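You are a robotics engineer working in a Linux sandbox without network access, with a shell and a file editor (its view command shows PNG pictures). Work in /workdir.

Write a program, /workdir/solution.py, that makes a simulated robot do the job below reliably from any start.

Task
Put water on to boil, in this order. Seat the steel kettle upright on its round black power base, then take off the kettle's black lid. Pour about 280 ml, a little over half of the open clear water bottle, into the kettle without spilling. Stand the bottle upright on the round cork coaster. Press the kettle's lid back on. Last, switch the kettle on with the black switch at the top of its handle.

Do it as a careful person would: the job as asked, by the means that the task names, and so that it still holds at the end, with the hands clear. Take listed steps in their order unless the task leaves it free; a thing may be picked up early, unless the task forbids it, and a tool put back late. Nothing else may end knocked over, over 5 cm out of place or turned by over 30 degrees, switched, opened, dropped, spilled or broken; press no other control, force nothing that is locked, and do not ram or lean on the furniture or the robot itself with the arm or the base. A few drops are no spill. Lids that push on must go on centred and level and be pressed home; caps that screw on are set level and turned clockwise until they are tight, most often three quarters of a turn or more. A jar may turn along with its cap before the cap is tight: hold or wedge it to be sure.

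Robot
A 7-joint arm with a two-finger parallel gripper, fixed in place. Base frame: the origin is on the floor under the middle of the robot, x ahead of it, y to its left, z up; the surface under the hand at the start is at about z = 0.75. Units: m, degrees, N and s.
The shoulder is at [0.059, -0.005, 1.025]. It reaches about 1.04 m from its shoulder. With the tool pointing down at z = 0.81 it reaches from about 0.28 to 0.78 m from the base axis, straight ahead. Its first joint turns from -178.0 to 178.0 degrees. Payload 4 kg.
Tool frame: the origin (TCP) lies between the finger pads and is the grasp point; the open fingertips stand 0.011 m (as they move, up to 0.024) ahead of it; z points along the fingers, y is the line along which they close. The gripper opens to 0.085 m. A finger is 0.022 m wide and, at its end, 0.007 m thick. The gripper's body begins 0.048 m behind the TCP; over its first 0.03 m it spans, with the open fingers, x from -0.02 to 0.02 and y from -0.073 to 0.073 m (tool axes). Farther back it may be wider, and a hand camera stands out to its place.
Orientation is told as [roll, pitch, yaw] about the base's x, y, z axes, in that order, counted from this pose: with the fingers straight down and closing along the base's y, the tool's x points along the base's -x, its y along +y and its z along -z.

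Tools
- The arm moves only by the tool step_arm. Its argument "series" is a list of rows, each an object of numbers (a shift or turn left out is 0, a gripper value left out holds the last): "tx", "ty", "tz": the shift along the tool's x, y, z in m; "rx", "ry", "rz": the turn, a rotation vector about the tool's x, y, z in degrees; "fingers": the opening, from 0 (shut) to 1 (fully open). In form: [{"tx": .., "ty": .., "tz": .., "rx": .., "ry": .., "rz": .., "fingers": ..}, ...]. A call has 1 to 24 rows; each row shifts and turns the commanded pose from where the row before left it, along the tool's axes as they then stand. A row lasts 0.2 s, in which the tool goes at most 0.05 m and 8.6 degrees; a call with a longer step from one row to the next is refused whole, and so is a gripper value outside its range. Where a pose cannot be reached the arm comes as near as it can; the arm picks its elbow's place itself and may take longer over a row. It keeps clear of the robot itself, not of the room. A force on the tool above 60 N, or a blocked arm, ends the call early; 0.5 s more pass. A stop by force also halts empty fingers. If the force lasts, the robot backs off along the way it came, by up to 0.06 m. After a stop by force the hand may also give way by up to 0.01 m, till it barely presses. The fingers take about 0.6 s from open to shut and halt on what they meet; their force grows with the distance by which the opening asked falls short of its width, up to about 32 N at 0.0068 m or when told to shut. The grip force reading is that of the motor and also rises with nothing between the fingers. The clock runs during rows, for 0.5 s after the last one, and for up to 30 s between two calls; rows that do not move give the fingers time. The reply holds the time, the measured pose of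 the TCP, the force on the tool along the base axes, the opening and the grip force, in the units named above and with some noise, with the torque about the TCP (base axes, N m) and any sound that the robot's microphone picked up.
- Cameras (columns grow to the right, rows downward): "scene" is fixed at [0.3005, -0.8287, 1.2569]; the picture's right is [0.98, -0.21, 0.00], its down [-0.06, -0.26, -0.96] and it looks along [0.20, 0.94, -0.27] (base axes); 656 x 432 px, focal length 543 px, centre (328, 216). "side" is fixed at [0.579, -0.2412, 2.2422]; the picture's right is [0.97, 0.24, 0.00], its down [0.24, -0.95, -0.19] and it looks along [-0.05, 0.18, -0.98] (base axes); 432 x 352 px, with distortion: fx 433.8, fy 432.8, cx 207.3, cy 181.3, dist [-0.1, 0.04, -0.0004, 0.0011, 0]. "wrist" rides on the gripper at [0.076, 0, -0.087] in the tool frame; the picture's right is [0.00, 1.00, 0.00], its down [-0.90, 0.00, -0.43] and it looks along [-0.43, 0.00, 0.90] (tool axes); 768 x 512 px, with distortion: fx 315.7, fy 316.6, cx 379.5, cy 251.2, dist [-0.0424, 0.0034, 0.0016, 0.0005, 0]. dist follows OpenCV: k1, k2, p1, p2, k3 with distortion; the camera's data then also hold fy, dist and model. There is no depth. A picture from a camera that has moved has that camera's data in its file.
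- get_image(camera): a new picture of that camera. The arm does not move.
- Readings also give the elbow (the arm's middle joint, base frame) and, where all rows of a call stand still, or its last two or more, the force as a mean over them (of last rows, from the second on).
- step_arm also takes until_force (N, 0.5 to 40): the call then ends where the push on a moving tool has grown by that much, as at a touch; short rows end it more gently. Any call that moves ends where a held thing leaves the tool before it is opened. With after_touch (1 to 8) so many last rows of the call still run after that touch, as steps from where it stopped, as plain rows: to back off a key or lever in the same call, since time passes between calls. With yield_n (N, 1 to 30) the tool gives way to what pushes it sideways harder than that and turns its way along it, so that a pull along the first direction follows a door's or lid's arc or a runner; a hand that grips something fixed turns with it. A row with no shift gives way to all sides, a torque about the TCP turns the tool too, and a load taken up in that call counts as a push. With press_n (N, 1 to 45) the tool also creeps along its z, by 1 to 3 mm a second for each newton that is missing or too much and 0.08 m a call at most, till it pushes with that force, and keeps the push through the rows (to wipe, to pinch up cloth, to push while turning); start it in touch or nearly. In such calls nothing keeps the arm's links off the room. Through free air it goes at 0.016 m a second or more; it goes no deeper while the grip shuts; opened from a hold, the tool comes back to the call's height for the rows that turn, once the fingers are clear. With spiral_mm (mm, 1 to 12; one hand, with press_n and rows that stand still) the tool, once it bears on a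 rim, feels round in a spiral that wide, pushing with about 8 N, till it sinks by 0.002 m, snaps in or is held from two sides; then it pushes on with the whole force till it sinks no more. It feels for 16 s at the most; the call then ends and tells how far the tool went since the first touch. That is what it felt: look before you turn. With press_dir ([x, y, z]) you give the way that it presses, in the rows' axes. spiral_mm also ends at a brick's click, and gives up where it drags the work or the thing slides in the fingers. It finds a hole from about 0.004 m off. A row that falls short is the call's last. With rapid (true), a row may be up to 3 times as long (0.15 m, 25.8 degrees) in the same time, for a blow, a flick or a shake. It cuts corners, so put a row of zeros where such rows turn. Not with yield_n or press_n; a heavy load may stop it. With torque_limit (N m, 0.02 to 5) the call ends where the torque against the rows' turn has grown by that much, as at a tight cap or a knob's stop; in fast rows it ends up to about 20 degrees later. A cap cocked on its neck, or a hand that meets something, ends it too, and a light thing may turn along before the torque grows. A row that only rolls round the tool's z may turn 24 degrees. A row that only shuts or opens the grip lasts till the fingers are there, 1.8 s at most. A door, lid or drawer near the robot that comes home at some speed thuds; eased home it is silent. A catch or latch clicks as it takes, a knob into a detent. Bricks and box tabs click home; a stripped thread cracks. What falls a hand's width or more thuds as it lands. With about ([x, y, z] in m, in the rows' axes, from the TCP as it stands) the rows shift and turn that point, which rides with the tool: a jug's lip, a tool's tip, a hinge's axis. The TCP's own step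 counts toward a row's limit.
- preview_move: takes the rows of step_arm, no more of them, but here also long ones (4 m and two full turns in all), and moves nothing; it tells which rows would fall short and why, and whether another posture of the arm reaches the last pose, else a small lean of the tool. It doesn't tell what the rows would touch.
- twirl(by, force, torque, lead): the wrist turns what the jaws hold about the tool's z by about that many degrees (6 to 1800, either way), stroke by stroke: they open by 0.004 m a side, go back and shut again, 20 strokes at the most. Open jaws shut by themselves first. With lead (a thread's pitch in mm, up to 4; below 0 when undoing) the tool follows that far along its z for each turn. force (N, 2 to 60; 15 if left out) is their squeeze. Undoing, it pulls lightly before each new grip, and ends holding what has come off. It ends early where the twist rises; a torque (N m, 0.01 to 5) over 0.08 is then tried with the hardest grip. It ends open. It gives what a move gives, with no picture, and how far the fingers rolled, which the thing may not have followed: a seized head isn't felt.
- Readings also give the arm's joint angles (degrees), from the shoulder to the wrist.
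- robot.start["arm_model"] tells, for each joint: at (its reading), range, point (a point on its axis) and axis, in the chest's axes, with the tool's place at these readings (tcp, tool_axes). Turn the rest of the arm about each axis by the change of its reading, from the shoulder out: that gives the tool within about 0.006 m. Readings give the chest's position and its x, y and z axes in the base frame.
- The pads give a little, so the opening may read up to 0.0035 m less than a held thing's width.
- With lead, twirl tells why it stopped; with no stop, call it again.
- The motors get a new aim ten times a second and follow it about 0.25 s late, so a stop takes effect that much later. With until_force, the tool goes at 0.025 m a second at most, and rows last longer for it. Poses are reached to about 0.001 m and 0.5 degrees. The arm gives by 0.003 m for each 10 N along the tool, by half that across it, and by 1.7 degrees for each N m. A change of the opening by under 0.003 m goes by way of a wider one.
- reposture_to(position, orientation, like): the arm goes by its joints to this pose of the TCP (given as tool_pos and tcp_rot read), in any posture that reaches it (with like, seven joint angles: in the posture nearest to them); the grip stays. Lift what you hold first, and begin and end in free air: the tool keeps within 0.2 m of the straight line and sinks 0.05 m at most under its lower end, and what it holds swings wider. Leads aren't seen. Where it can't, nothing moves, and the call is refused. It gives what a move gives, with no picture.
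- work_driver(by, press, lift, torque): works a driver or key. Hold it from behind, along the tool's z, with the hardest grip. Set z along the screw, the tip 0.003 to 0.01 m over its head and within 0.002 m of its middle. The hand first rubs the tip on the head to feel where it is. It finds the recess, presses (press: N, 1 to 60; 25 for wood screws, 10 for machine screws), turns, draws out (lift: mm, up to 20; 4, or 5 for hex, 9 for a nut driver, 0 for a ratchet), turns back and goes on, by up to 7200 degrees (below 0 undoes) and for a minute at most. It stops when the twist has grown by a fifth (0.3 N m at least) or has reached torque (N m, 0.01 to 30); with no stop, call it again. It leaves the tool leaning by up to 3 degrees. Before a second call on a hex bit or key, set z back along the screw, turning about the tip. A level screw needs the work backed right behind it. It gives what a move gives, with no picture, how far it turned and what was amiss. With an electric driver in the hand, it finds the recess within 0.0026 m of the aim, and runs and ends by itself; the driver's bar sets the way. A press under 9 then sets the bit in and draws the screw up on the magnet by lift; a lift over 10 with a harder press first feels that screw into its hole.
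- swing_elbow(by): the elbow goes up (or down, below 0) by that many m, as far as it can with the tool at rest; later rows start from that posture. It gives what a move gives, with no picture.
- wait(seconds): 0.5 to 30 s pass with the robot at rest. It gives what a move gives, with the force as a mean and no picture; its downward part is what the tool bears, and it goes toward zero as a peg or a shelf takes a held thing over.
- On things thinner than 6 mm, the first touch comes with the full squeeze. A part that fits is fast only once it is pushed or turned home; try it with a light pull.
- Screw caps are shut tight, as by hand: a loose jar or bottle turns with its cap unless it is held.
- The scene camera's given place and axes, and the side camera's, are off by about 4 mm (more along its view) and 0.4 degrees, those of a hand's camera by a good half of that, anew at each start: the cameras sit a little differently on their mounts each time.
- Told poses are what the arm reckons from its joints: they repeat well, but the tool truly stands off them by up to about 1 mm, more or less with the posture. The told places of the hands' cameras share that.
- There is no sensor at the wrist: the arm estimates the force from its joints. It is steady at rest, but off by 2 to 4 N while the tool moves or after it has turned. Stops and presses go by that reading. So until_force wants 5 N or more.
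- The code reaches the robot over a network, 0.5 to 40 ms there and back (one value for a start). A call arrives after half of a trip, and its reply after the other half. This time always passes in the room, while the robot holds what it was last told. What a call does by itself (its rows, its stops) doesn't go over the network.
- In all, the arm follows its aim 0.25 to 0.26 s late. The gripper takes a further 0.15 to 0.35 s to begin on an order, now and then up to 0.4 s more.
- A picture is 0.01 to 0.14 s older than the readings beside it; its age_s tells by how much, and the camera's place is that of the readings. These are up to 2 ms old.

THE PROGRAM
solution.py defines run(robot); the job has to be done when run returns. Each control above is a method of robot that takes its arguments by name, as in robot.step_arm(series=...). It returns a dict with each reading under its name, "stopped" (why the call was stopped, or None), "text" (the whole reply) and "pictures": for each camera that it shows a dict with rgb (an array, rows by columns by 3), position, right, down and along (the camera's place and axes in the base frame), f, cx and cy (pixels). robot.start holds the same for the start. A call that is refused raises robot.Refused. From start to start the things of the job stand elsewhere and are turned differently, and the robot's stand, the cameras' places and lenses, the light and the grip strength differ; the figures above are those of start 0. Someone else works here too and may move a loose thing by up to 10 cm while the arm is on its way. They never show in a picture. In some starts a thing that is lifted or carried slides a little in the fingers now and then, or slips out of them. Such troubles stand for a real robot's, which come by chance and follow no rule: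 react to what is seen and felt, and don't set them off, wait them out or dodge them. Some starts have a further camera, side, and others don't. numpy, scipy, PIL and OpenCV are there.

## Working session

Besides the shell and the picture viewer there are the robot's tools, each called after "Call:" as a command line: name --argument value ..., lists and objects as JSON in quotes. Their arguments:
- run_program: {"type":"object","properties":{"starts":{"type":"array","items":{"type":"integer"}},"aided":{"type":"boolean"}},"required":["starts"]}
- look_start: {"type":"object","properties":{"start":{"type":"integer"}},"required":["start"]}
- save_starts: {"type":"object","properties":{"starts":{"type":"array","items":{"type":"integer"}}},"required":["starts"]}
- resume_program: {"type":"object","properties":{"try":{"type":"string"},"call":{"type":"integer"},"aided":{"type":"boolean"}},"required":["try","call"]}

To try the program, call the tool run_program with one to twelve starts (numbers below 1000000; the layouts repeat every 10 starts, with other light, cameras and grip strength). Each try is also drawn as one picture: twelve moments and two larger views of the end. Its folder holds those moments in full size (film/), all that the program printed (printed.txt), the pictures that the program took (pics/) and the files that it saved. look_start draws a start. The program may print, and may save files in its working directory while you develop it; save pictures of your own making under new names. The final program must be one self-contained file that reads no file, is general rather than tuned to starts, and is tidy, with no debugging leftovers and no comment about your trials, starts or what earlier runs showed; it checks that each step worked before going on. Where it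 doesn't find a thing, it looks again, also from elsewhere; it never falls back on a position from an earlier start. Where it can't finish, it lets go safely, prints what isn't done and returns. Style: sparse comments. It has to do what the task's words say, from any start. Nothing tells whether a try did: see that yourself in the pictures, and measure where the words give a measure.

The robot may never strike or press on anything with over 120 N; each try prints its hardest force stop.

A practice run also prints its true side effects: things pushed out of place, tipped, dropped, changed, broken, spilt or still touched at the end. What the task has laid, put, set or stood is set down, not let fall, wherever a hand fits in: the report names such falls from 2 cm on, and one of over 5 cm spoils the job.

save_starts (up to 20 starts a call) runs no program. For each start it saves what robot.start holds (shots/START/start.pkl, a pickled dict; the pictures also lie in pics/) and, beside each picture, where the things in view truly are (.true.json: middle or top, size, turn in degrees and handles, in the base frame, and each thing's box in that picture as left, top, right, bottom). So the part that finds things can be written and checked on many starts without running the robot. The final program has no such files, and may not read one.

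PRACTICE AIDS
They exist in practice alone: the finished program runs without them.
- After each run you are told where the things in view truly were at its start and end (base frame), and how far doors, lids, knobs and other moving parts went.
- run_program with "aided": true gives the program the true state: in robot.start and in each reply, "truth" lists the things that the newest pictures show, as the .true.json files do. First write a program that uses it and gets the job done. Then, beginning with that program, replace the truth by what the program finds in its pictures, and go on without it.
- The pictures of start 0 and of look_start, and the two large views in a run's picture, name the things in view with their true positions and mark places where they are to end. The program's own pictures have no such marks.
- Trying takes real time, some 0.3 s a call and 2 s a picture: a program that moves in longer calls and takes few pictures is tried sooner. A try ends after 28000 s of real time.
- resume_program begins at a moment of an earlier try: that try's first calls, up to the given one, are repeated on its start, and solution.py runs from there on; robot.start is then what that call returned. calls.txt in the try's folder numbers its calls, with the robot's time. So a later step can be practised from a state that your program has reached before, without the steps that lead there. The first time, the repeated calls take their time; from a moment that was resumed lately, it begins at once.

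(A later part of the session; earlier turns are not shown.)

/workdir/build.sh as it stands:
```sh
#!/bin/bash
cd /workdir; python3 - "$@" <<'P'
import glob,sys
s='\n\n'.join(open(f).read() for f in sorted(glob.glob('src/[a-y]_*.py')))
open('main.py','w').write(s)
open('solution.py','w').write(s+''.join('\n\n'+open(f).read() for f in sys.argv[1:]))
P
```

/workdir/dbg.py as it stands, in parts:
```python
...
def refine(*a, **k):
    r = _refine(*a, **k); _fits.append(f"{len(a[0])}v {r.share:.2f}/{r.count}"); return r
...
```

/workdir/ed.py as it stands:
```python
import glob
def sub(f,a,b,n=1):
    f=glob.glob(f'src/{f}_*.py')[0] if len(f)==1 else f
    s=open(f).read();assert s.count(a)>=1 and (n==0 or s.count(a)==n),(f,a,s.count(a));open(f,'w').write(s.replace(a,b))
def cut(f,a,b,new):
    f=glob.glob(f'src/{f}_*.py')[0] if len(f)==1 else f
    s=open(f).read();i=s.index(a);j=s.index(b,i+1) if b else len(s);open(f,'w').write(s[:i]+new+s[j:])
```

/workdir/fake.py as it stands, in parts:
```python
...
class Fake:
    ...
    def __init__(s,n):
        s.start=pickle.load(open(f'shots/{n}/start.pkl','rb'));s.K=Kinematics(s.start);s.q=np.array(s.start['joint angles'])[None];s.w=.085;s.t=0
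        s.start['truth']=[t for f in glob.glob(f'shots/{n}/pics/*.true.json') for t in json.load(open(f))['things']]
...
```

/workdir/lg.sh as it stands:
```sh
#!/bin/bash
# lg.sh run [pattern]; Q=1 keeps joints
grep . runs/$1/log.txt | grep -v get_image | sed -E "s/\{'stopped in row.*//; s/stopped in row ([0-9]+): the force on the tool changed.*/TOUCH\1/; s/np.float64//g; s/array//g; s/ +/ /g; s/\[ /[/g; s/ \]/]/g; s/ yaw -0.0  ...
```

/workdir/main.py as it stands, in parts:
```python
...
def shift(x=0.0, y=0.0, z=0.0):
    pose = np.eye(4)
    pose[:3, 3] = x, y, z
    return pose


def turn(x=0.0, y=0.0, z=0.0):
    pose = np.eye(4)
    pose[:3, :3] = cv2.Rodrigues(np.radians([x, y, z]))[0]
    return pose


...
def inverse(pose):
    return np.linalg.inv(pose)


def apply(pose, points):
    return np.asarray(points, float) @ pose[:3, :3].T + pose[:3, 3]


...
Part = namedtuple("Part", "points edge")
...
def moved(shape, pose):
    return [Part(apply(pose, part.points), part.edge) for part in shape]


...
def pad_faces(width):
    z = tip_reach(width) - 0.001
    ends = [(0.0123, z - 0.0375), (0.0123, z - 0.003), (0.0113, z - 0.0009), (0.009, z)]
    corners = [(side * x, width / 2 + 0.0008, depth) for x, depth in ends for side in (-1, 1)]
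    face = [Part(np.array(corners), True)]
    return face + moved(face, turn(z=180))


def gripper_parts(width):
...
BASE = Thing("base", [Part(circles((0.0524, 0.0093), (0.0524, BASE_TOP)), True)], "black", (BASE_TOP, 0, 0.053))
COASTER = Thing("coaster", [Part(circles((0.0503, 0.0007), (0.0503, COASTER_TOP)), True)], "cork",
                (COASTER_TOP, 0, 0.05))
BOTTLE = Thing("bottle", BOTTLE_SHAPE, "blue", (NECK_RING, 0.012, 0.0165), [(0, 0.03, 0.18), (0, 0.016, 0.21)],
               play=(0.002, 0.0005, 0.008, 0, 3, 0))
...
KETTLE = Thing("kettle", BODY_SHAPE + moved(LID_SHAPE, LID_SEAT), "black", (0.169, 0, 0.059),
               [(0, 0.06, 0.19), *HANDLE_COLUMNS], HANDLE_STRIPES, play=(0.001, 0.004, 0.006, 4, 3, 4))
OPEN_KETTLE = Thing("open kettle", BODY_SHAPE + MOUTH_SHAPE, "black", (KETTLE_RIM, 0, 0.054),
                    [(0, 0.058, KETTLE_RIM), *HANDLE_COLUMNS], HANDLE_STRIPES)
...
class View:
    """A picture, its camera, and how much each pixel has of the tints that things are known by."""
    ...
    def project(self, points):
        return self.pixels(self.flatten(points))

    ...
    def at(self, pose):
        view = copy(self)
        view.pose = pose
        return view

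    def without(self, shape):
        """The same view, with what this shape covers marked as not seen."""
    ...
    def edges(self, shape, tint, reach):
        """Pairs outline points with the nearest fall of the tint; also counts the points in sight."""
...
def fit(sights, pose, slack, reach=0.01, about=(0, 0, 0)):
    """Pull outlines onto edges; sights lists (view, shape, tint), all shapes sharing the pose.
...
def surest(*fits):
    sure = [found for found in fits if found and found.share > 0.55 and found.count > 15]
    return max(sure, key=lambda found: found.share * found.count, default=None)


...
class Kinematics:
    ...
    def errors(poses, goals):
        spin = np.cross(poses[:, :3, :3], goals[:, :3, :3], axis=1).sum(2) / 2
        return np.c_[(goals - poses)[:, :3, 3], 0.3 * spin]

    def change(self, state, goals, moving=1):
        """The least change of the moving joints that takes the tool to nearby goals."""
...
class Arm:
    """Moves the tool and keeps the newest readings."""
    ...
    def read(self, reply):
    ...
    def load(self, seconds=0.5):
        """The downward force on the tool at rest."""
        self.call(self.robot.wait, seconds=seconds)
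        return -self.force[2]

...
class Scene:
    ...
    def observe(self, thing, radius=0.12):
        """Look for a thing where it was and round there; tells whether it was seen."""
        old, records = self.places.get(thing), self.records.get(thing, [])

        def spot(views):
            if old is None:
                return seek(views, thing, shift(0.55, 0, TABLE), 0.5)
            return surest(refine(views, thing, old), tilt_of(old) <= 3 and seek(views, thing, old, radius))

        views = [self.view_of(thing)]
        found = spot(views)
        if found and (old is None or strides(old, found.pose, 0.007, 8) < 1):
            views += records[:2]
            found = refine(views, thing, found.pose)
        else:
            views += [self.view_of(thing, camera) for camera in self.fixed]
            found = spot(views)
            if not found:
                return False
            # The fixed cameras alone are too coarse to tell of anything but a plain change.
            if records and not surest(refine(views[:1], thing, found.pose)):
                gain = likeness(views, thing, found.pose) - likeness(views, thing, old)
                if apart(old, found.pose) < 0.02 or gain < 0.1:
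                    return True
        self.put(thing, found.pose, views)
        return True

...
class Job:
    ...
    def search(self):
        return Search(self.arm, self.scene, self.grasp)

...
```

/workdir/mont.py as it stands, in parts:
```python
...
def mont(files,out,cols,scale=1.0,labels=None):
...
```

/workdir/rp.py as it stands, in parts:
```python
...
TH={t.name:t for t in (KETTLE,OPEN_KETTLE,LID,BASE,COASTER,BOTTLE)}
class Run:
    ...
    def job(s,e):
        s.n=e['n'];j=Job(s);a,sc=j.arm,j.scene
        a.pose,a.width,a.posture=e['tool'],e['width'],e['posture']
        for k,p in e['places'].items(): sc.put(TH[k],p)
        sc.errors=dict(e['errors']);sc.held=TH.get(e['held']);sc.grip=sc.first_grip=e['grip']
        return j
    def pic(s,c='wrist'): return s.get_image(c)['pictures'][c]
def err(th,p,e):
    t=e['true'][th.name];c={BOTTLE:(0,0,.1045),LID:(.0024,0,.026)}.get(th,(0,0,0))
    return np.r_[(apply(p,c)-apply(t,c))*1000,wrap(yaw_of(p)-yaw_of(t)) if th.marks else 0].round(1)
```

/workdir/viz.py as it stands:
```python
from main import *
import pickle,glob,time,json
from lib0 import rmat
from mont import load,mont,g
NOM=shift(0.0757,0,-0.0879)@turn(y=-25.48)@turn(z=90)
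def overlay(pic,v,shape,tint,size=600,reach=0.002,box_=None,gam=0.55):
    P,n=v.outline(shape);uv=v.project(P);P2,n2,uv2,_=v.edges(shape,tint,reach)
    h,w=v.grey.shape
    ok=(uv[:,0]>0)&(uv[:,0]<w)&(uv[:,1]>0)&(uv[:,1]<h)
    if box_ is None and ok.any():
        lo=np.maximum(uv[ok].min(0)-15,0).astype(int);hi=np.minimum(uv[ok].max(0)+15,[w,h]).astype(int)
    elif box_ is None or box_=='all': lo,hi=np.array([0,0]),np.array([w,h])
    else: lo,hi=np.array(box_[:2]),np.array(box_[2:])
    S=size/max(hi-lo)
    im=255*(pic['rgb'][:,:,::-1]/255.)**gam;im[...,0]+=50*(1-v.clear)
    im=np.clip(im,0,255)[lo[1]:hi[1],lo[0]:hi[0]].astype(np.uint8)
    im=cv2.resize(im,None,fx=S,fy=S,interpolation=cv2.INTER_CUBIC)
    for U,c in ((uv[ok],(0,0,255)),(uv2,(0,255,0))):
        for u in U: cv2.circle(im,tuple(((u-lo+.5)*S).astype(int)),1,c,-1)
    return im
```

```bash
cd /workdir; python3 - <<'E'
from ed import *
sub('f','''            # The fixed cameras alone are too coarse to tell of anything but a plain change.
            if records and not surest(refine(views[:1], thing, found.pose)):
''','''            # Without a good close view, only a plain change is believed.
            close = refine(views[:1], thing, found.pose)
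            if records and not (surest(close) and close.share * close.count > 30):
''')
E
./build.sh dbg.py; cat > t26.py <<'E'
# replay all observe calls with chained records; report big errors
from rp import *
import collections
E=collections.defaultdict(list)
for name in sys.argv[1:]:
    r=Run(os.path.basename(name));rec={};pl={}
    for e in r.log:
        th=TH[e['thing']]
        if e['kind']=='grip':
            for t in (th,KETTLE,OPEN_KETTLE) if th is not BOTTLE else (th,): rec.pop(t,None);pl.pop(t,None)
            continue
        if e['n']<5 or (os.environ.get('T') and th.name not in os.environ['T']): continue
        j=r.job(e);sc=j.scene
        if th in (BASE,COASTER) and th not in rec:
            r.n=2;v=View(r.pic());r.n=e['n'];rec[th]=[v.at(v.told@sc.errors['wrist']).without(moved(gripper_parts(.085),v.told@inverse(NOM)))]
        if th in pl: sc.places[th]=pl[th]
        sc.records[th]=rec.get(th,[]);ok=sc.observe(th);rec[th]=sc.records[th];pl[th]=sc.places[th]
        x=err(th,pl[th],e);d=np.hypot(*x[:2]);E[th.name].append(d)
        if d>5 or abs(x[3])>4: print(r.name,e['n'],th.name,ok,x)
for k,v in E.items(): print(k,len(v),np.percentile(v,[50,90,100]).round(1))
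E
python3 t26.py runs/021_start1{00,11,12,13} & python3 t26.py runs/021_start11[4-9]; wait
```

```text
021_start114 8 kettle True [-5.9  1.4  0.  -3.2]
kettle 69 [1.2 2.7 6.1]
base 12 [1.7 2.5 2.6]
lid 26 [0.5 1.7 1.9]
open kettle 33 [1.8 2.8 3.2]
bottle 34 [1.3 2.8 3.6]
coaster 16 [1.5 2.5 2.5]
kettle 76 [1.3 2.3 4.8]
base 39 [1.3 1.3 3. ]
lid 20 [0.9 1.4 1.6]
open kettle 24 [1.5 2.6 4.4]
bottle 20 [1.1 3.9 4.3]
coaster 12 [1.5 1.8 1.8]
```

```bash
cd /workdir; W=170 ./lg.sh 021_start115 'plan|Setb|==|grip bot|obs bot' | sed -n '/== pour/,$p' | head -14; echo;  W=150 ./lg.sh 021_start117 | grep -B3 -A22 'Setback: the arm' | grep -vE 'repo|wait'; W=170 ./lg.sh 021_start117 'plan|Setb|==|grip bot|obs bot|About' | grep -B5 -A18 'no safe'
```

```text
== pour t=147.8
 plan cost 3.33 of 208 cpu 3.5 {grasp: -30/65, , aim: ((104.94037458659864), -90), rise: .865, height: .865, spot: [. . .006] yaw -90.0}
 obs bottle [1v 1.00/38 ..3.. 3v 1.00/64] [.7709 -.3482 .75] ERR [-.1 .8 .5] tt 0
 obs bottle [1v 1.00/69 ..3.. 3v .90/120] [.7695 -.3477 .75] ERR [-1.5 1.3 .5] tt 0
 grip bottle [1v .97/179 1v 1.00/184] slid [-2.8 .7 3.] rot [. .1 .] tilt .2 ERR [.1 . -1.8] tt 0
 plan cost 2.88 of 7 cpu .3 {grasp: -30/65, aim: ((104.94037458659864), -90), rise: .865, height: .865, spot: [. . .006] yaw -90.0}
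 grip bottle [1v 1.00/184 1v 1.00/184] slid [-3.7 .2 2.8] rot [. -.2 .] tilt .4 ERR [1.5 1. -1.4] tt 0
 grip bottle [1v .97/179 1v .99/182] slid [-3.2 .7 2.2] rot [-. -.1 .] tilt 39.6 ERR [1.1 -1.5 -.4] tt 39
Setback: no safe way within reach was found.
== recover t=182.0
== find_astray t=198.8
 plan cost .78 of 8 cpu .0 {}
 obs bottle [1v 1.00/19 ..3.. 1v 1.00/19] [.8365 -.1138 .75] yaw 14.9 ERR [-.5 1.2 .5] tt 0
== pour t=203.8

 #67 t131.7 step8 p[.6323 .2214 1.0191] F[5.5 -.8 -.3] w0.0264/35 T[.633 .222 .995]/-90/1 
 grip lid [1v 1.00/102 1v 1.00/102] slid [1. .4 1.6] rot [.3 -.6 .1] tilt .7 ERR [-.9 .8 -1.5] dyaw .2 tt 1
 #69 t134.9 step12 p[.631 .2195 .8292] F[6.8 -1.2 1.9] w0.0000/30 T[.591 .308 .776]/-92/0 stopped in row 12: the held thing left the tool; the command
Setback: the arm stopped: stopped in row 12: the held thing left the tool; the commanded pose is now the measured one.
== recover t=134.9
 #70 t137.4 step6 p[.6311 .2192 .83] F[6.6 -.9 2.] w0.0500/0 T[.591 .308 .776]/-92/0 
 #71 t139.6 step8 p[.6323 .1923 .8949] F[4.7 -1.3 .3] w0.0500/0 T[.591 .308 .776]/-92/0 
 #72 t142.3 step11 p[.6317 .1921 1.0704] F[4.9 .2 -.7] w0.0500/0 T[.591 .308 .776]/-92/0 
== find_astray t=142.3
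 plan cost 1.78 of 8 cpu .0 {}
 obs lid [1v .00/0 ..12.. 3v .72/86] [.5908 .3103 .75] yaw -90.1 ERR [-.2 -.1 .] dyaw 1.9 tt 0
== open_kettle t=156.9
 plan cost .97 of 7 cpu .0 {}
 obs open kettle [1v .96/124 ..7.. 1v .95/123] [.7428 .0218 .763] yaw -134.4 ERR [-.6 .3 .] dyaw .6 tt 0
 obs bottle [1v 1.00/27 ..3.. 3v 1.00/54] [.6633 -.2983 .75] ERR [-.7 .7 .5] tt 0
 obs coaster [1v 1.00/14 ..6.. 1v 1.00/14] [.3141 -.0858 .75] ERR [1.1 .2 .]
== pour t=159.1
 plan cost 4.72 of 302 cpu 3.6 {grasp: -45/65, , aim: ((-73.32234183106632), 90), rise: .99, height: .865, spot: [. . .006] yaw 75.0}
 #82 t171.4 step1 p[.6035 -.2389 1.0701] F[-1.3 -.9 -3.5] w0.0851/0 T[.591 .308 .776]/-92/0 
 obs bottle [1v 1.00/37 ..3.. 3v 1.00/64] [.6639 -.299 .75] ERR [-.1 . .5] tt 0
 #84 t173.5 step7 p[.6044 -.238 .8932] F[.1 -.5 -3.] w0.0851/0 T[.591 .308 .776]/-92/0 
 obs bottle [1v 1.00/67 ..3.. 3v .85/112] [.6633 -.2981 .75] ERR [-.7 .9 .5] tt 0
 #86 t175.1 step4 p[.6177 -.2531 .8849] F[-1.4 -1. -1.5] w0.0851/0 T[.664 -.299 .854]/-86/0 
== pour t=159.1
 plan cost 4.72 of 302 cpu 3.6 {grasp: -45/65, , aim: ((-73.32234183106632), 90), rise: .99, height: .865, spot: [. . .006] yaw 75.0}
 obs bottle [1v 1.00/37 ..3.. 3v 1.00/64] [.6639 -.299 .75] ERR [-.1 . .5] tt 0
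 obs bottle [1v 1.00/67 ..3.. 3v .85/112] [.6633 -.2981 .75] ERR [-.7 .9 .5] tt 0
 grip bottle [1v .99/159 1v 1.00/161] slid [-6.4 .7 3.5] rot [. -.8 -.] tilt .7 ERR [2.8 -4.2 -2.8] tt 0
Setback: no safe way within reach was found.
== recover t=181.9
 plan cost 2.29 of 10 cpu .1 {grasp: -45/65, height: .865, spot: [.688 -.196 .75]}
 grip bottle [1v 1.00/160 1v 1.00/160] slid [-7.4 .8 3.9] rot [. -1.1 -.] tilt .6 ERR [3.4 -5. -2.9] tt 1
 grip bottle [1v 1.00/160 1v 1.00/160] slid [-7.3 .1 3.7] rot [. -1.2 -.] tilt .4 ERR [5.7 .2 -2.4] tt 1
 grip bottle [1v 1.00/160 1v 1.00/160] slid [-7.4 -.4 3.7] rot [. -1.2 -.] tilt .1 ERR [6.5 .3 -3.1] tt 1
 obs bottle [1v .99/67 ..4.. 3v .80/72] [.6787 -.1949 .75] yaw .1 ERR [-2.3 .1 .5] tt 0
 obs bottle [1v .97/36 ..3.. 3v .74/86] [.6799 -.1948 .75] yaw .1 ERR [-1.1 .2 .5] tt 0
== find_astray t=205.2
 plan cost .47 of 8 cpu .0 {}
 obs bottle [1v 1.00/25 ..3.. 1v 1.00/25] [.6802 -.1947 .75] yaw .1 ERR [-.8 .3 .5] tt 0
== pour t=209.7
 plan cost 4.84 of 257 cpu 3.7 {grasp: -0/65, , aim: ((-73.32234183106632), 90), rise: .99, height: .865, spot: [. . .006] yaw -105.0}
 obs bottle [1v 1.00/37 ..3.. 2v 1.00/62] [.6808 -.1947 .75] yaw .1 ERR [-.2 .3 .5] tt 0
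 obs bottle [1v .85/57 ..3.. 3v .78/100] [.68 -.1948 .75] yaw .1 ERR [-1. .2 .5] tt 0
 grip bottle [1v 1.00/163 1v 1.00/163] slid [-6.5 .2 2.4] rot [-. -1. .] tilt .8 ERR [5.2 .1 -2.] tt 0
 plan cost 3.60 of 29 cpu .3 {grasp: -0/65, aim: ((-73.32234183106632), 90), rise: .99, height: .865, spot: [. . .006] yaw -105.0}
 grip bottle [1v 1.00/162 1v 1.00/162] slid [-8.3 .1 3.] rot [. -1.5 -.] tilt .5 ERR [7.1 1.5 -3.3] tt 1
 grip bottle [1v .89/144 1v .89/144] slid [-8.1 -.4 3.4] rot [-. -1.5 -.] tilt 40.0 ERR [5.9 4.6 -3.] tt 40
```

```bash
cd /workdir; for r in runs/021_* runs/014_start10[57]; do python3 - $r <<'E'
import json,sys,re
d=json.load(open(sys.argv[1]+'/pics/000_wrist.json'));L=open(sys.argv[1]+'/log.txt').read()
print(sys.argv[1][-3:],{k:v for k,v in d.items() if k in('f','fy','cx','cy','dist','model')}.values().__str__()[12:],re.search('calib wrist(.*)',L)[1],re.search(r'grip bottle.*?(slid \[.*?\])',L)[1],re.findall('About (\d+)',L))
E
done 2>&1 | grep -v -e Warn -e print; W=170 ./lg.sh 021_start115 'obs open' | tail -3; python3 t18.py runs/021_start1{00,11,12,13,14,16,17,18,19} | cut -d'|' -f1,2,4,5
```

```text
100 [315.7, 379.5, 251.2, 316.6, [-0.0424, 0.0034, 0.0016, 0.0005, 0], 'radial'])  [ 0.9 -1.2  0.5] [-0.04  0.15 -0.08] slid [-0.5 -0.   0.4] ['295']
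111 [315.7, 379.5, 251.2, 316.6, [-0.0424, 0.0034, 0.0016, 0.0005, 0], 'radial'])  [-0.1  2.2  3. ] [-0.04  0.29 -0.09] slid [-1.5 -0.9  1.8] ['309']
112 [315.7, 379.5, 251.2, 316.6, [-0.0424, 0.0034, 0.0016, 0.0005, 0], 'radial'])  [-2.7  2.1  3.1] [-0.16  0.32 -0.09] slid [ 2.  -0.8 -1.6] ['307']
113 [315.7, 379.5, 251.2, 316.6, [-0.0424, 0.0034, 0.0016, 0.0005, 0], 'radial'])  [-1.6 -0.4 -2.7] [-0.26 -0.17  0.29] slid [-2.7  1.4  0.5] ['301']
114 [315.7, 379.5, 251.2, 316.6, [-0.0424, 0.0034, 0.0016, 0.0005, 0], 'radial'])  [ 1.4 -0.2  0.9] [ 0.07 -0.04 -0.16] slid [-4.   0.1  3.8] ['315']
115 [315.7, 379.5, 251.2, 316.6, [-0.0424, 0.0034, 0.0016, 0.0005, 0], 'radial'])  [-2.7  0.5  0.8] [0.12 0.1  0.04] slid [-2.8  0.7  3. ] []
116 [315.7, 379.5, 251.2, 316.6, [-0.0424, 0.0034, 0.0016, 0.0005, 0], 'radial'])  [ 0.9  0.4 -3.5] [ 0.08 -0.24  0.09] slid [-5.   1.6  3.4] ['306']
117 [315.7, 379.5, 251.2, 316.6, [-0.0424, 0.0034, 0.0016, 0.0005, 0], 'radial'])  [-1.5 -0.1 -4.6] [-0.    0.19 -0.06] slid [-6.4  0.7  3.5] ['333']
118 [315.7, 379.5, 251.2, 316.6, [-0.0424, 0.0034, 0.0016, 0.0005, 0], 'radial'])  [ 2.6 -0.6  3.4] [-0.14  0.13 -0.16] slid [ 1.1 -0.7 -1.3] ['280']
119 [315.7, 379.5, 251.2, 316.6, [-0.0424, 0.0034, 0.0016, 0.0005, 0], 'radial'])  [1.2 0.1 0.9] [-0.05 -0.03 -0.13] slid [-4.7  0.1  2.9] ['311']
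105 [315.7, 379.5, 251.2, 316.6, [-0.0424, 0.0034, 0.0016, 0.0005, 0], 'radial'])  [-0.9 -1.7 -4.8] [-0.14  0.1   0.04] slid [-1.9 -0.2  1.3] []
107 [315.7, 379.5, 251.2, 316.6, [-0.0424, 0.0034, 0.0016, 0.0005, 0], 'radial'])  [-1.2  2.4 -2.8] [-0.09  0.01  0.05] slid [-2.  -0.   0.9] []
 obs open kettle [1v .96/71 ..7.. 1v .96/71] [.8074 -.0008 .763] yaw 164.5 ERR [-.2 .3 .] dyaw -.5 tt 0
 obs open kettle [1v 1.00/83 ..7.. 2v .83/133] [.8055 .0011 .763] yaw 165.4 ERR [-2. 2.2 .] dyaw .4 tt 0
 obs open kettle [1v 1.00/30 ..13.. 1v .73/98] [.8073 -.0019 .763] yaw -54.1 ERR [-.2 -.8 .] dyaw 140.9 tt 0
021_start100 1: 118.0 /1 | 7: 66.5 /0 | tt 0 err -0.9 pitch -0.0 | stand 3: 68.0 /0
021_start111 1: 123.0 /1 | 7: 63.0 /0 | tt 0 err -1.9 pitch -0.1 | stand 1: 77.5 /0
021_start112 1: 75.5 /1 | 7: 62.5 /1 | tt 1 err 0.5 pitch 0.1 | stand 1: 80.5 /0
021_start113 1: 134.5 /1 | 7: 65.0 /1 | tt 0 err -1.8 pitch -0.1 | stand 1: 77.5 /0
021_start114 1: 90.0 /0 | 7: 59.5 /0 | tt 0 err -0.6 pitch 0.0 | stand 1: 79.0 /0
021_start116 1: 118.0 /1 | 8: 63.0 /1 | tt 0 err -2.1 pitch -0.0 | stand 2: 67.0 /1
021_start117 1: 133.0 /1 | 2: 56.5 /0 | tt 1 err -6.4 pitch 0.0 | stand 1: 77.0 /1
021_start118 1: 92.5 /1 | 8: 70.0 /0 | tt 1 err 1.2 pitch 0.0 | stand 0: 78.0 /0
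021_start119 5: 135.5 /4 | 7: 60.0 /0 | tt 0 err -2.5 pitch -0.1 | stand 1: 75.5 /0
```

```bash
cd /workdir; grep -H '!!' runs/0{12,13,14,21}*/log.txt | python3 -c "
import sys,re,numpy as np
for l in sys.stdin:
    a,b=[np.array(x.split(),float) for x in re.findall(r'\[([^]]*)\]',l)]
    if np.linalg.norm(a-b)>.015 and 'switch' not in l: print(l[5:17],l[l.index('!!'):][:90].strip())
" | head -30; cat > t27.py <<'E'
from rp import *
import inspect
ims=[]
for name in sys.argv[1:]:
    r=Run(os.path.basename(name));e=[e for e in r.log if e['n']>4][0];j=r.job(e);sc=j.scene
    p=r.start['pictures']['wrist'];v=View(p);tool=v.told@inverse(NOM);o=[]
    s=[(v.at(np.eye(4)),moved(pad_faces(.085),inverse(v.told)@tool),'black')]
    for z in (-.008,0,.008):
        f=fit(s,shift(z=z),(.003,.003,.01,0,0,.25),.012);o.append(f'{(inverse(f.pose)[:3,3]*1000).round(1)} {f.share:.2f}')
    print(r.name,(sc.errors['wrist'][:3,3]*1000).round(1),*o)
    ims.append(overlay(p,v.at(v.told@sc.errors['wrist']),moved(pad_faces(.085),tool),'black',size=900))
mont(ims[:4],'v/a.png',2)
E
python3 t27.py runs/021_start11{7,6,8,9} runs/014_start10[57]
```

```text
014_start105 !! kettle lid moved [ 0.806 -0.025  1.048] -> [ 0.81  -0.017  0.939] tilt 31 yaw 159.0
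021_start117 [-1.5 -0.1 -4.6] [-1.  -0.4 -4.9] 0.74 [-1.  -0.2 -5.3] 0.83 [-1.  -0.  -5.7] 0.83
021_start116 [ 0.9  0.4 -3.5] [-0.1 -1.  -3.3] 0.75 [-0.1 -0.9 -3.4] 0.75 [-0.2 -0.3 -4.6] 0.73
021_start118 [ 2.6 -0.6  3.4] [ 2.8 -0.4  5.7] 0.65 [2.9 0.4 3.9] 0.66 [ 2.8 -0.4  5.7] 0.65
021_start119 [1.2 0.1 0.9] [ 1.  -1.1  0.6] 0.73 [ 1.  -1.1  0.5] 0.76 [ 1.  -0.2 -1.3] 0.68
014_start105 [-0.9 -1.7 -4.8] [-1.  -1.4 -4.5] 0.75 [-1.  -1.3 -4.5] 0.75 [-1.  -1.3 -4.5] 0.75
014_start107 [0. 0. 0.] [-1.3  2.4 -2.1] 0.67 [-1.3  2.5 -2.3] 0.67 [-1.3  3.3 -4. ] 0.62
```

View /workdir/v/a.png

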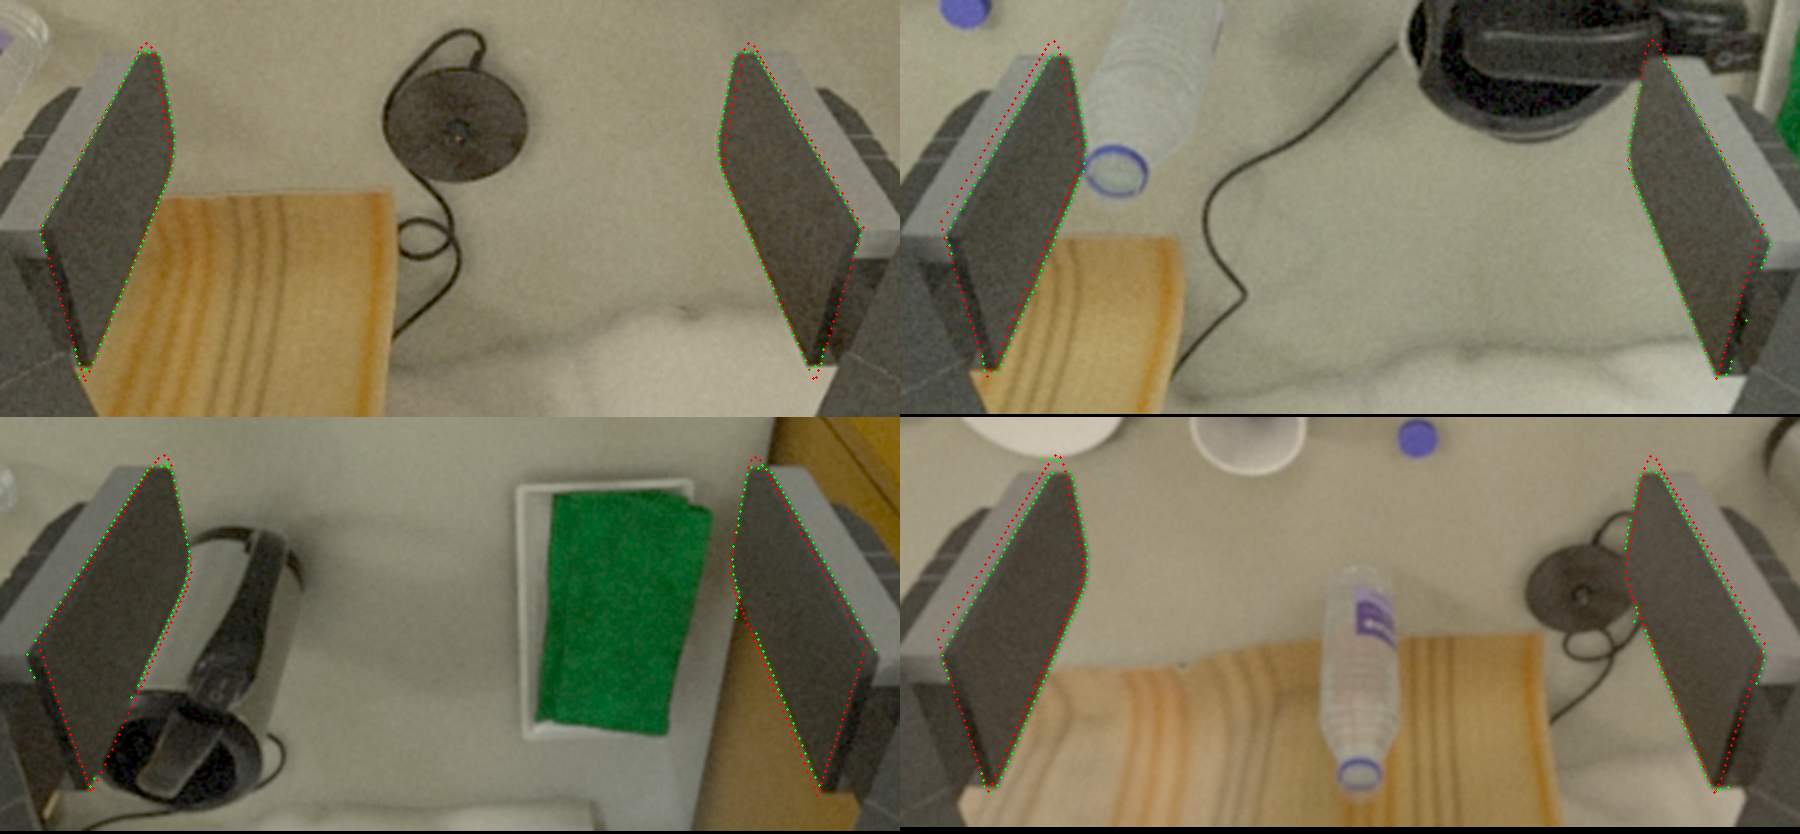

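```bash
cd /workdir; cat > t28.py <<'E'
from rp import *
from scipy.optimize import least_squares
S=[]
for n in range(40):
    st=pickle.load(open(f'shots/{n}/start.pkl','rb'));v=View(st['pictures']['wrist']);v.tints={'black':v.tints['black']};v.rgb=None
    tool=Arm(SimpleNamespace(start=st)).pose;S.append((v.at(np.eye(4)),inverse(v.told)@tool,st['pictures']['wrist']if n<4 else None))
def pads(p):
    hw,y0,t,zf,zb,a,b=p
    ends=[(hw,zb),(hw,zf-b),(hw-.3*a,zf-.3*b),(hw-a,zf)]
    f=[Part(np.array([(s*x,.0425+y0+y,z) for x,z in ends for s in(-1,1) for y in (0,t)]),True)]
    return f+moved(f,turn(z=180))
p=np.array([.011,0,.0012,.0107,-.027,.002,.002])
def sd(uv,poly):
    h=cv2.convexHull(poly.astype(np.float32),returnPoints=False).ravel();c=poly[h];s=np.roll(c,-1,0)-c;n=np.c_[s[:,1],-s[:,0]];n/=np.linalg.norm(n,axis=1)[:,None]+1e-9
    return (uv@n.T-(n*c).sum(1)).max(1)
for it in range(4):
    F=[fit([(v,moved(pads(p),T),'black')],np.eye(4),(.003,.003,.005,0,0,.25),.012) for v,T,_ in S]
    o=np.array([inverse(f.pose)[:3,3]*1000 for f in F]);print((p*1000).round(2),o.mean(0).round(2),o.std(0).round(2),np.percentile([f.share for f in F],[0,10,50]).round(2))
    U=[v.edges(moved(pads(p),f.pose@T),'black',.001)[2] for (v,T,_),f in zip(S,F)]
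    free=[0,2,3,4,5,6]
    def res(x):
        q=p.copy();q[free]+=x[:6]/1000;P=pads(q)
        return np.concatenate([np.minimum(*[sd(u,v.project(apply(shift(*x[6+3*i:9+3*i]/1000)@f.pose@T,part.points))) for part in P]) for i,((v,T,_),f,u) in enumerate(zip(S,F,U))]+[x*.3,(o-x[6:].reshape(-1,3)).mean(0)[1:2]*10])
    r=least_squares(res,np.zeros(6+120),loss='cauchy',f_scale=.5,diff_step=None,max_nfev=6);p[free]+=r.x[:6]/1000
print((p*1000).round(2))
mont([overlay(pic,v,moved(pads(p),f.pose@T),'black',size=900) for (v,T,pic),f in list(zip(S,F))[:2]],'v/a.png',2)
E
python3 t28.py
```

```text
[ 11.    0.    1.2  10.7 -27.    2.    2. ] [0.27 0.8  1.23] [1.62 1.42 2.36] [0.5  0.69 0.8 ]
[ 10.9    0.     1.5   10.71 -26.56   3.9    4.27] [0.27 0.57 1.07] [1.62 1.42 2.52] [0.57 0.72 0.83]
[ 10.87   0.     1.56  10.79 -26.43   4.38   4.3 ] [0.27 0.52 1.08] [1.62 1.42 2.52] [0.56 0.72 0.83]
[ 10.87   0.     1.56  10.83 -26.39   4.45   4.24] [0.27 0.5  1.12] [1.62 1.42 2.52] [0.56 0.73 0.83]
[ 10.87   0.     1.56  10.87 -26.35   4.58   4.11]
```

View /workdir/v/a.png

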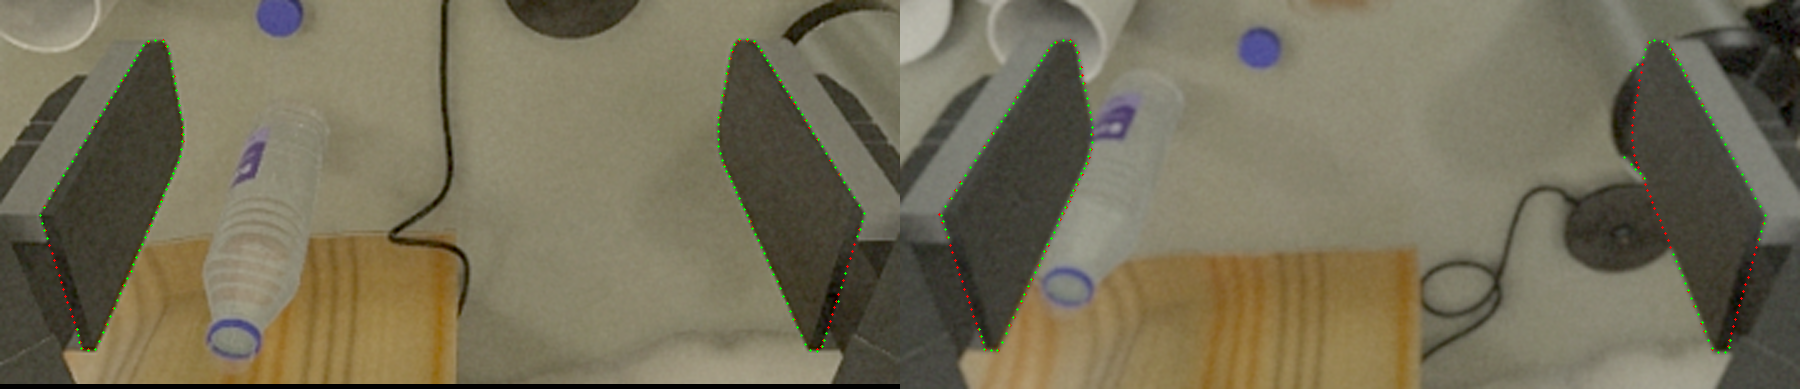

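```bash
cd /workdir && wc -l src/*.py && cat build.sh ed.py && cat src/a_geom.py src/b_shapes.py
```

```text
  108 src/a_geom.py
  118 src/b_shapes.py
  269 src/c_vision.py
  170 src/d_arm.py
  110 src/e_plan.py
  154 src/f_scene.py
  512 src/g_job.py
 1441 total
#!/bin/bash
cd /workdir; python3 - "$@" <<'P'
import glob,sys
s='\n\n'.join(open(f).read() for f in sorted(glob.glob('src/[a-y]_*.py')))
open('main.py','w').write(s)
open('solution.py','w').write(s+''.join('\n\n'+open(f).read() for f in sys.argv[1:]))
P
import glob
def sub(f,a,b,n=1):
    f=glob.glob(f'src/{f}_*.py')[0] if len(f)==1 else f
    s=open(f).read();assert s.count(a)>=1 and (n==0 or s.count(a)==n),(f,a,s.count(a));open(f,'w').write(s.replace(a,b))
def cut(f,a,b,new):
    f=glob.glob(f'src/{f}_*.py')[0] if len(f)==1 else f
    s=open(f).read();i=s.index(a);j=s.index(b,i+1) if b else len(s);open(f,'w').write(s[:i]+new+s[j:])
"""Put water on to boil: seat the kettle, open it, pour, close it and switch it on."""
from collections import namedtuple
from contextlib import suppress
from copy import copy
from itertools import product
from types import SimpleNamespace

import cv2
import numpy as np
from scipy import ndimage
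from scipy.spatial.transform import Rotation

TABLE = 0.75


class Setback(Exception):
    """A step did not work out."""


class OutOfReach(Setback):
    """No safe way was found for the arm."""


# ---- Geometry: poses are 4 x 4 matrices, lengths are in m and angles in degrees ----

def shift(x=0.0, y=0.0, z=0.0):
    pose = np.eye(4)
    pose[:3, 3] = x, y, z
    return pose


def turn(x=0.0, y=0.0, z=0.0):
    pose = np.eye(4)
    pose[:3, :3] = cv2.Rodrigues(np.radians([x, y, z]))[0]
    return pose


def frame(origin, axes):
    pose = shift(*origin)
    pose[:3, :3] = Rotation.from_matrix(np.transpose(axes)).as_matrix()
    return pose


def inverse(pose):
    return np.linalg.inv(pose)


def apply(pose, points):
    return np.asarray(points, float) @ pose[:3, :3].T + pose[:3, 3]


def wrap(angle):
    return (angle + 180) % 360 - 180


def yaw_of(pose):
    return np.degrees(np.arctan2(-pose[0, 1], pose[1, 1]))


def tilt_of(pose):
    return np.degrees(np.arccos(np.clip(pose[2, 2], -1, 1)))


def bearing(pose):
    return np.degrees(np.arctan2(pose[1, 3], pose[0, 3]))


def apart(a, b):
    return np.linalg.norm(a[:2, 3] - b[:2, 3])


def turn_between(a, b):
    return Rotation.from_matrix(np.swapaxes(a[..., :3, :3], -1, -2) @ b[..., :3, :3]).as_rotvec(degrees=True)


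def strides(a, b, length, angle):
    """How many moves of at most this length and angle lead from one pose to the other."""
    return np.maximum(np.linalg.norm((b - a)[..., :3, 3], axis=-1) / length,
                      np.linalg.norm(turn_between(a, b), axis=-1) / angle)


def between(a, b, share):
    pose = a + share * (b - a)
    pose[..., :3, :3] = a[..., :3, :3] @ Rotation.from_rotvec(share * turn_between(a, b), degrees=True).as_matrix()
    return pose


def at_height(pose, z):
    return shift(z=z - pose[2, 3]) @ pose


def upright(pose, yaw=None):
    return shift(*pose[:3, 3]) @ turn(z=yaw_of(pose) if yaw is None else yaw)


def hand(heading, lean):
    """The tool leaning from straight down toward a heading, with its camera on top."""
    return turn(z=heading) @ turn(y=-lean) @ turn(x=180)


def circles(*sections, count=48):
    """Points on level circles round the z axis, each given as (radius, z)."""
    a = np.linspace(0, 2 * np.pi, count, endpoint=False)
    return np.vstack([np.c_[r * np.cos(a), r * np.sin(a), np.full(count, z)] for r, z in sections])


def box(xs, ys, zs):
    return np.array(list(product(xs, ys, zs)), float)
# ---- The things: z is a thing's axis, from its foot; x points to the kettle's handle ----

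# A shape is a list of convex parts. The outline of a part with edge=True is looked for in
# pictures; any other part only hides those listed before it.
Part = namedtuple("Part", "points edge")

BASE_TOP = 0.013
COASTER_TOP = 0.006
KETTLE_RIM = 0.165
LID_SEAT = shift(z=0.136)
COCKED = shift(0.018, 0, 0.014) @ turn(y=-24)
SWITCH_PIVOT = shift(0.0795, 0, 0.179) @ turn(y=8.5)
BOTTLE_LIP = (0.0125, 0.209)
NECK_RING = 0.1973
WATER_RADIUS = 0.0292
BOTTLE_ML = 472

# Cross-sections of the handle: outer x and z, inner x and z, half width.
HANDLE = [(0.0572, 0.1622, 0.0631, 0.1471, 0.0187), (0.0719, 0.1745, 0.0747, 0.1543, 0.0192),
          (0.0913, 0.1773, 0.0859, 0.1578, 0.0194), (0.1079, 0.1677, 0.0912, 0.1556, 0.0180),
          (0.1115, 0.1462, 0.0954, 0.1384, 0.0148), (0.1086, 0.1039, 0.0941, 0.1050, 0.0131),
          (0.1033, 0.0613, 0.0899, 0.0646, 0.0123), (0.0907, 0.0355, 0.0802, 0.0453, 0.0119),
          (0.0593, 0.0193, 0.0593, 0.0345, 0.0129)]


def moved(shape, pose):
    return [Part(apply(pose, part.points), part.edge) for part in shape]


def handle_parts():
    a = np.linspace(0, 2 * np.pi, 16, endpoint=False)
    c, s = (np.sign(v) * np.abs(v) ** 0.7 for v in (np.cos(a), np.sin(a)))
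    rings = [np.c_[(xo + xi + (xo - xi) * c) / 2, w * s, (zo + zi + (zo - zi) * c) / 2]
             for xo, zo, xi, zi, w in HANDLE]
    return [Part(np.vstack(pair), True) for pair in zip(rings, rings[1:])]


def tip_reach(width):
    """How far the fingertips stand ahead of the TCP at this opening."""
    return np.sqrt(0.057 ** 2 - (width / 2 - 0.006) ** 2) - 0.0328


def pad_faces(width):
    z = tip_reach(width) - 0.001
    ends = [(0.0123, z - 0.0375), (0.0123, z - 0.003), (0.0113, z - 0.0009), (0.009, z)]
    corners = [(side * x, width / 2 + 0.0008, depth) for x, depth in ends for side in (-1, 1)]
    face = [Part(np.array(corners), True)]
    return face + moved(face, turn(z=180))


def gripper_parts(width):
    y, z = width / 2, tip_reach(width)
    link = box((-0.016, 0.016), (y + 0.001, y + 0.038), (z - 0.039, z - 0.06))
    finger = [Part(box((-0.012, 0.012), (y, y + 0.013), (z, z - 0.045)), False),
              Part(np.vstack([link, box((-0.022, 0.022), (0.008, 0.07), (-0.07, -0.09))]), False)]
    palm = Part(box((-0.014, 0.02), (-0.035, 0.035), (-0.047, -0.09)), False)
    return finger + moved(finger, turn(z=180)) + [palm]


def stripes(*lines):
    """Spots that tell a thing's turn, from lines (start, end, weight); bright ones weigh above 0."""
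    points = np.vstack([np.linspace(start, end, 8) for start, end, _ in lines])
    weights = np.repeat([weight for *_, weight in lines], 8)
    return np.vstack([points, points * [1, -1, 1]]), np.tile(weights, 2)


SWITCH_SHAPE = [Part(box((-0.002, 0.028), (-0.0105, 0.0105), (0.0038, 0.0066)), True)]
LID_SHAPE = [Part(circles((0.046, 0.002), (0.052, 0.028)), False),
             Part(circles((0.0589, 0.0299), (0.0593, 0.0335), (0.0524, 0.0386)), True),
             Part(np.vstack([box((-0.008,), (-0.013, 0.013), (0.043, 0.050)),
                             box((0.032,), (-0.0145, 0.0145), (0.044, 0.052)),
                             box((0.058,), (-0.016, 0.016), (0.038, 0.047))]), True),
             Part(box((-0.07, -0.046), (-0.03, 0.03), (0.022, 0.038)), False)]
BODY_SHAPE = [Part(circles((0.0539, 0.0007), (0.0545, 0.008), (0.0545, 0.014)), True), *handle_parts(),
              Part(circles((0.0555, 0.02), (0.0555, KETTLE_RIM - 0.002)), False),
              Part(box((0.073, 0.088), (-0.012, 0.012), (0.17, 0.1806)), True), *moved(SWITCH_SHAPE, SWITCH_PIVOT)]
MOUTH_SHAPE = [Part(circles((0.054, KETTLE_RIM)), True),
               Part(box((-0.07, -0.04), (-0.04, 0.04), (0.158, KETTLE_RIM)), False)]
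DARK_SHAPE = [Part(circles((0.05, KETTLE_RIM)), False), *handle_parts()]
BOTTLE_SHAPE = [Part(circles((0.0295, 0.0), (0.0295, 0.154), BOTTLE_LIP), False),
                Part(circles((0.0152, NECK_RING - 0.0024), (0.0154, NECK_RING + 0.0024)), True)]

HANDLE_STRIPES = stripes(((0.07, 0.004, 0.172), (0.103, 0.004, 0.172), -1),
                         ((0.07, 0.014, 0.167), (0.1, 0.014, 0.167), -1),
                         ((0.103, 0.004, 0.14), (0.097, 0.004, 0.06), -1),
                         ((0.075, 0.028, 0.172), (0.103, 0.028, 0.172), 1))
LID_STRIPES = stripes(((-0.025, 0.009, 0.047), (0.04, 0.011, 0.051), 1),
                      ((-0.03, 0.018, 0.042), (0.035, 0.02, 0.042), -1),
                      ((-0.056, 0.0, 0.033), (-0.055, 0.013, 0.033), 0.5))
HANDLE_COLUMNS = [(0.072, 0.022, 0.18), (0.094, 0.02, 0.185)]


class Thing:
    """A thing is first sought by a level ring of its tint: (height, inner radius, outer radius).

    Columns (x, radius, top) stand for it in planning; play is how far it may slide in the fingers.
    """

    def __init__(self, name, shape, tint, ring, columns=(), marks=None, play=None):
        self.name, self.shape, self.tint, self.ring = name, shape, tint, ring
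        self.columns, self.marks, self.play = columns, marks, play
        self.slack = (0.01, 0.01, 0, 0, 0, 3 if marks else 0)


BASE = Thing("base", [Part(circles((0.0524, 0.0093), (0.0524, BASE_TOP)), True)], "black", (BASE_TOP, 0, 0.053))
COASTER = Thing("coaster", [Part(circles((0.0503, 0.0007), (0.0503, COASTER_TOP)), True)], "cork",
                (COASTER_TOP, 0, 0.05))
BOTTLE = Thing("bottle", BOTTLE_SHAPE, "blue", (NECK_RING, 0.012, 0.0165), [(0, 0.03, 0.18), (0, 0.016, 0.21)],
               play=(0.002, 0.0005, 0.008, 0, 3, 0))
LID = Thing("lid", LID_SHAPE, "black", (0.033, 0, 0.059), [(0, 0.06, 0.053)], LID_STRIPES,
            play=(0.005, 0.001, 0.004, 2, 5, 1))
KETTLE = Thing("kettle", BODY_SHAPE + moved(LID_SHAPE, LID_SEAT), "black", (0.169, 0, 0.059),
               [(0, 0.06, 0.19), *HANDLE_COLUMNS], HANDLE_STRIPES, play=(0.001, 0.004, 0.006, 4, 3, 4))
OPEN_KETTLE = Thing("open kettle", BODY_SHAPE + MOUTH_SHAPE, "black", (KETTLE_RIM, 0, 0.054),
                    [(0, 0.058, KETTLE_RIM), *HANDLE_COLUMNS], HANDLE_STRIPES)

# What each thing is to be set on, and how high it then stands over that one's foot.
SUPPORTS = {KETTLE: (BASE, BASE_TOP), BOTTLE: (COASTER, COASTER_TOP), LID: (OPEN_KETTLE, LID_SEAT[2, 3])}
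```

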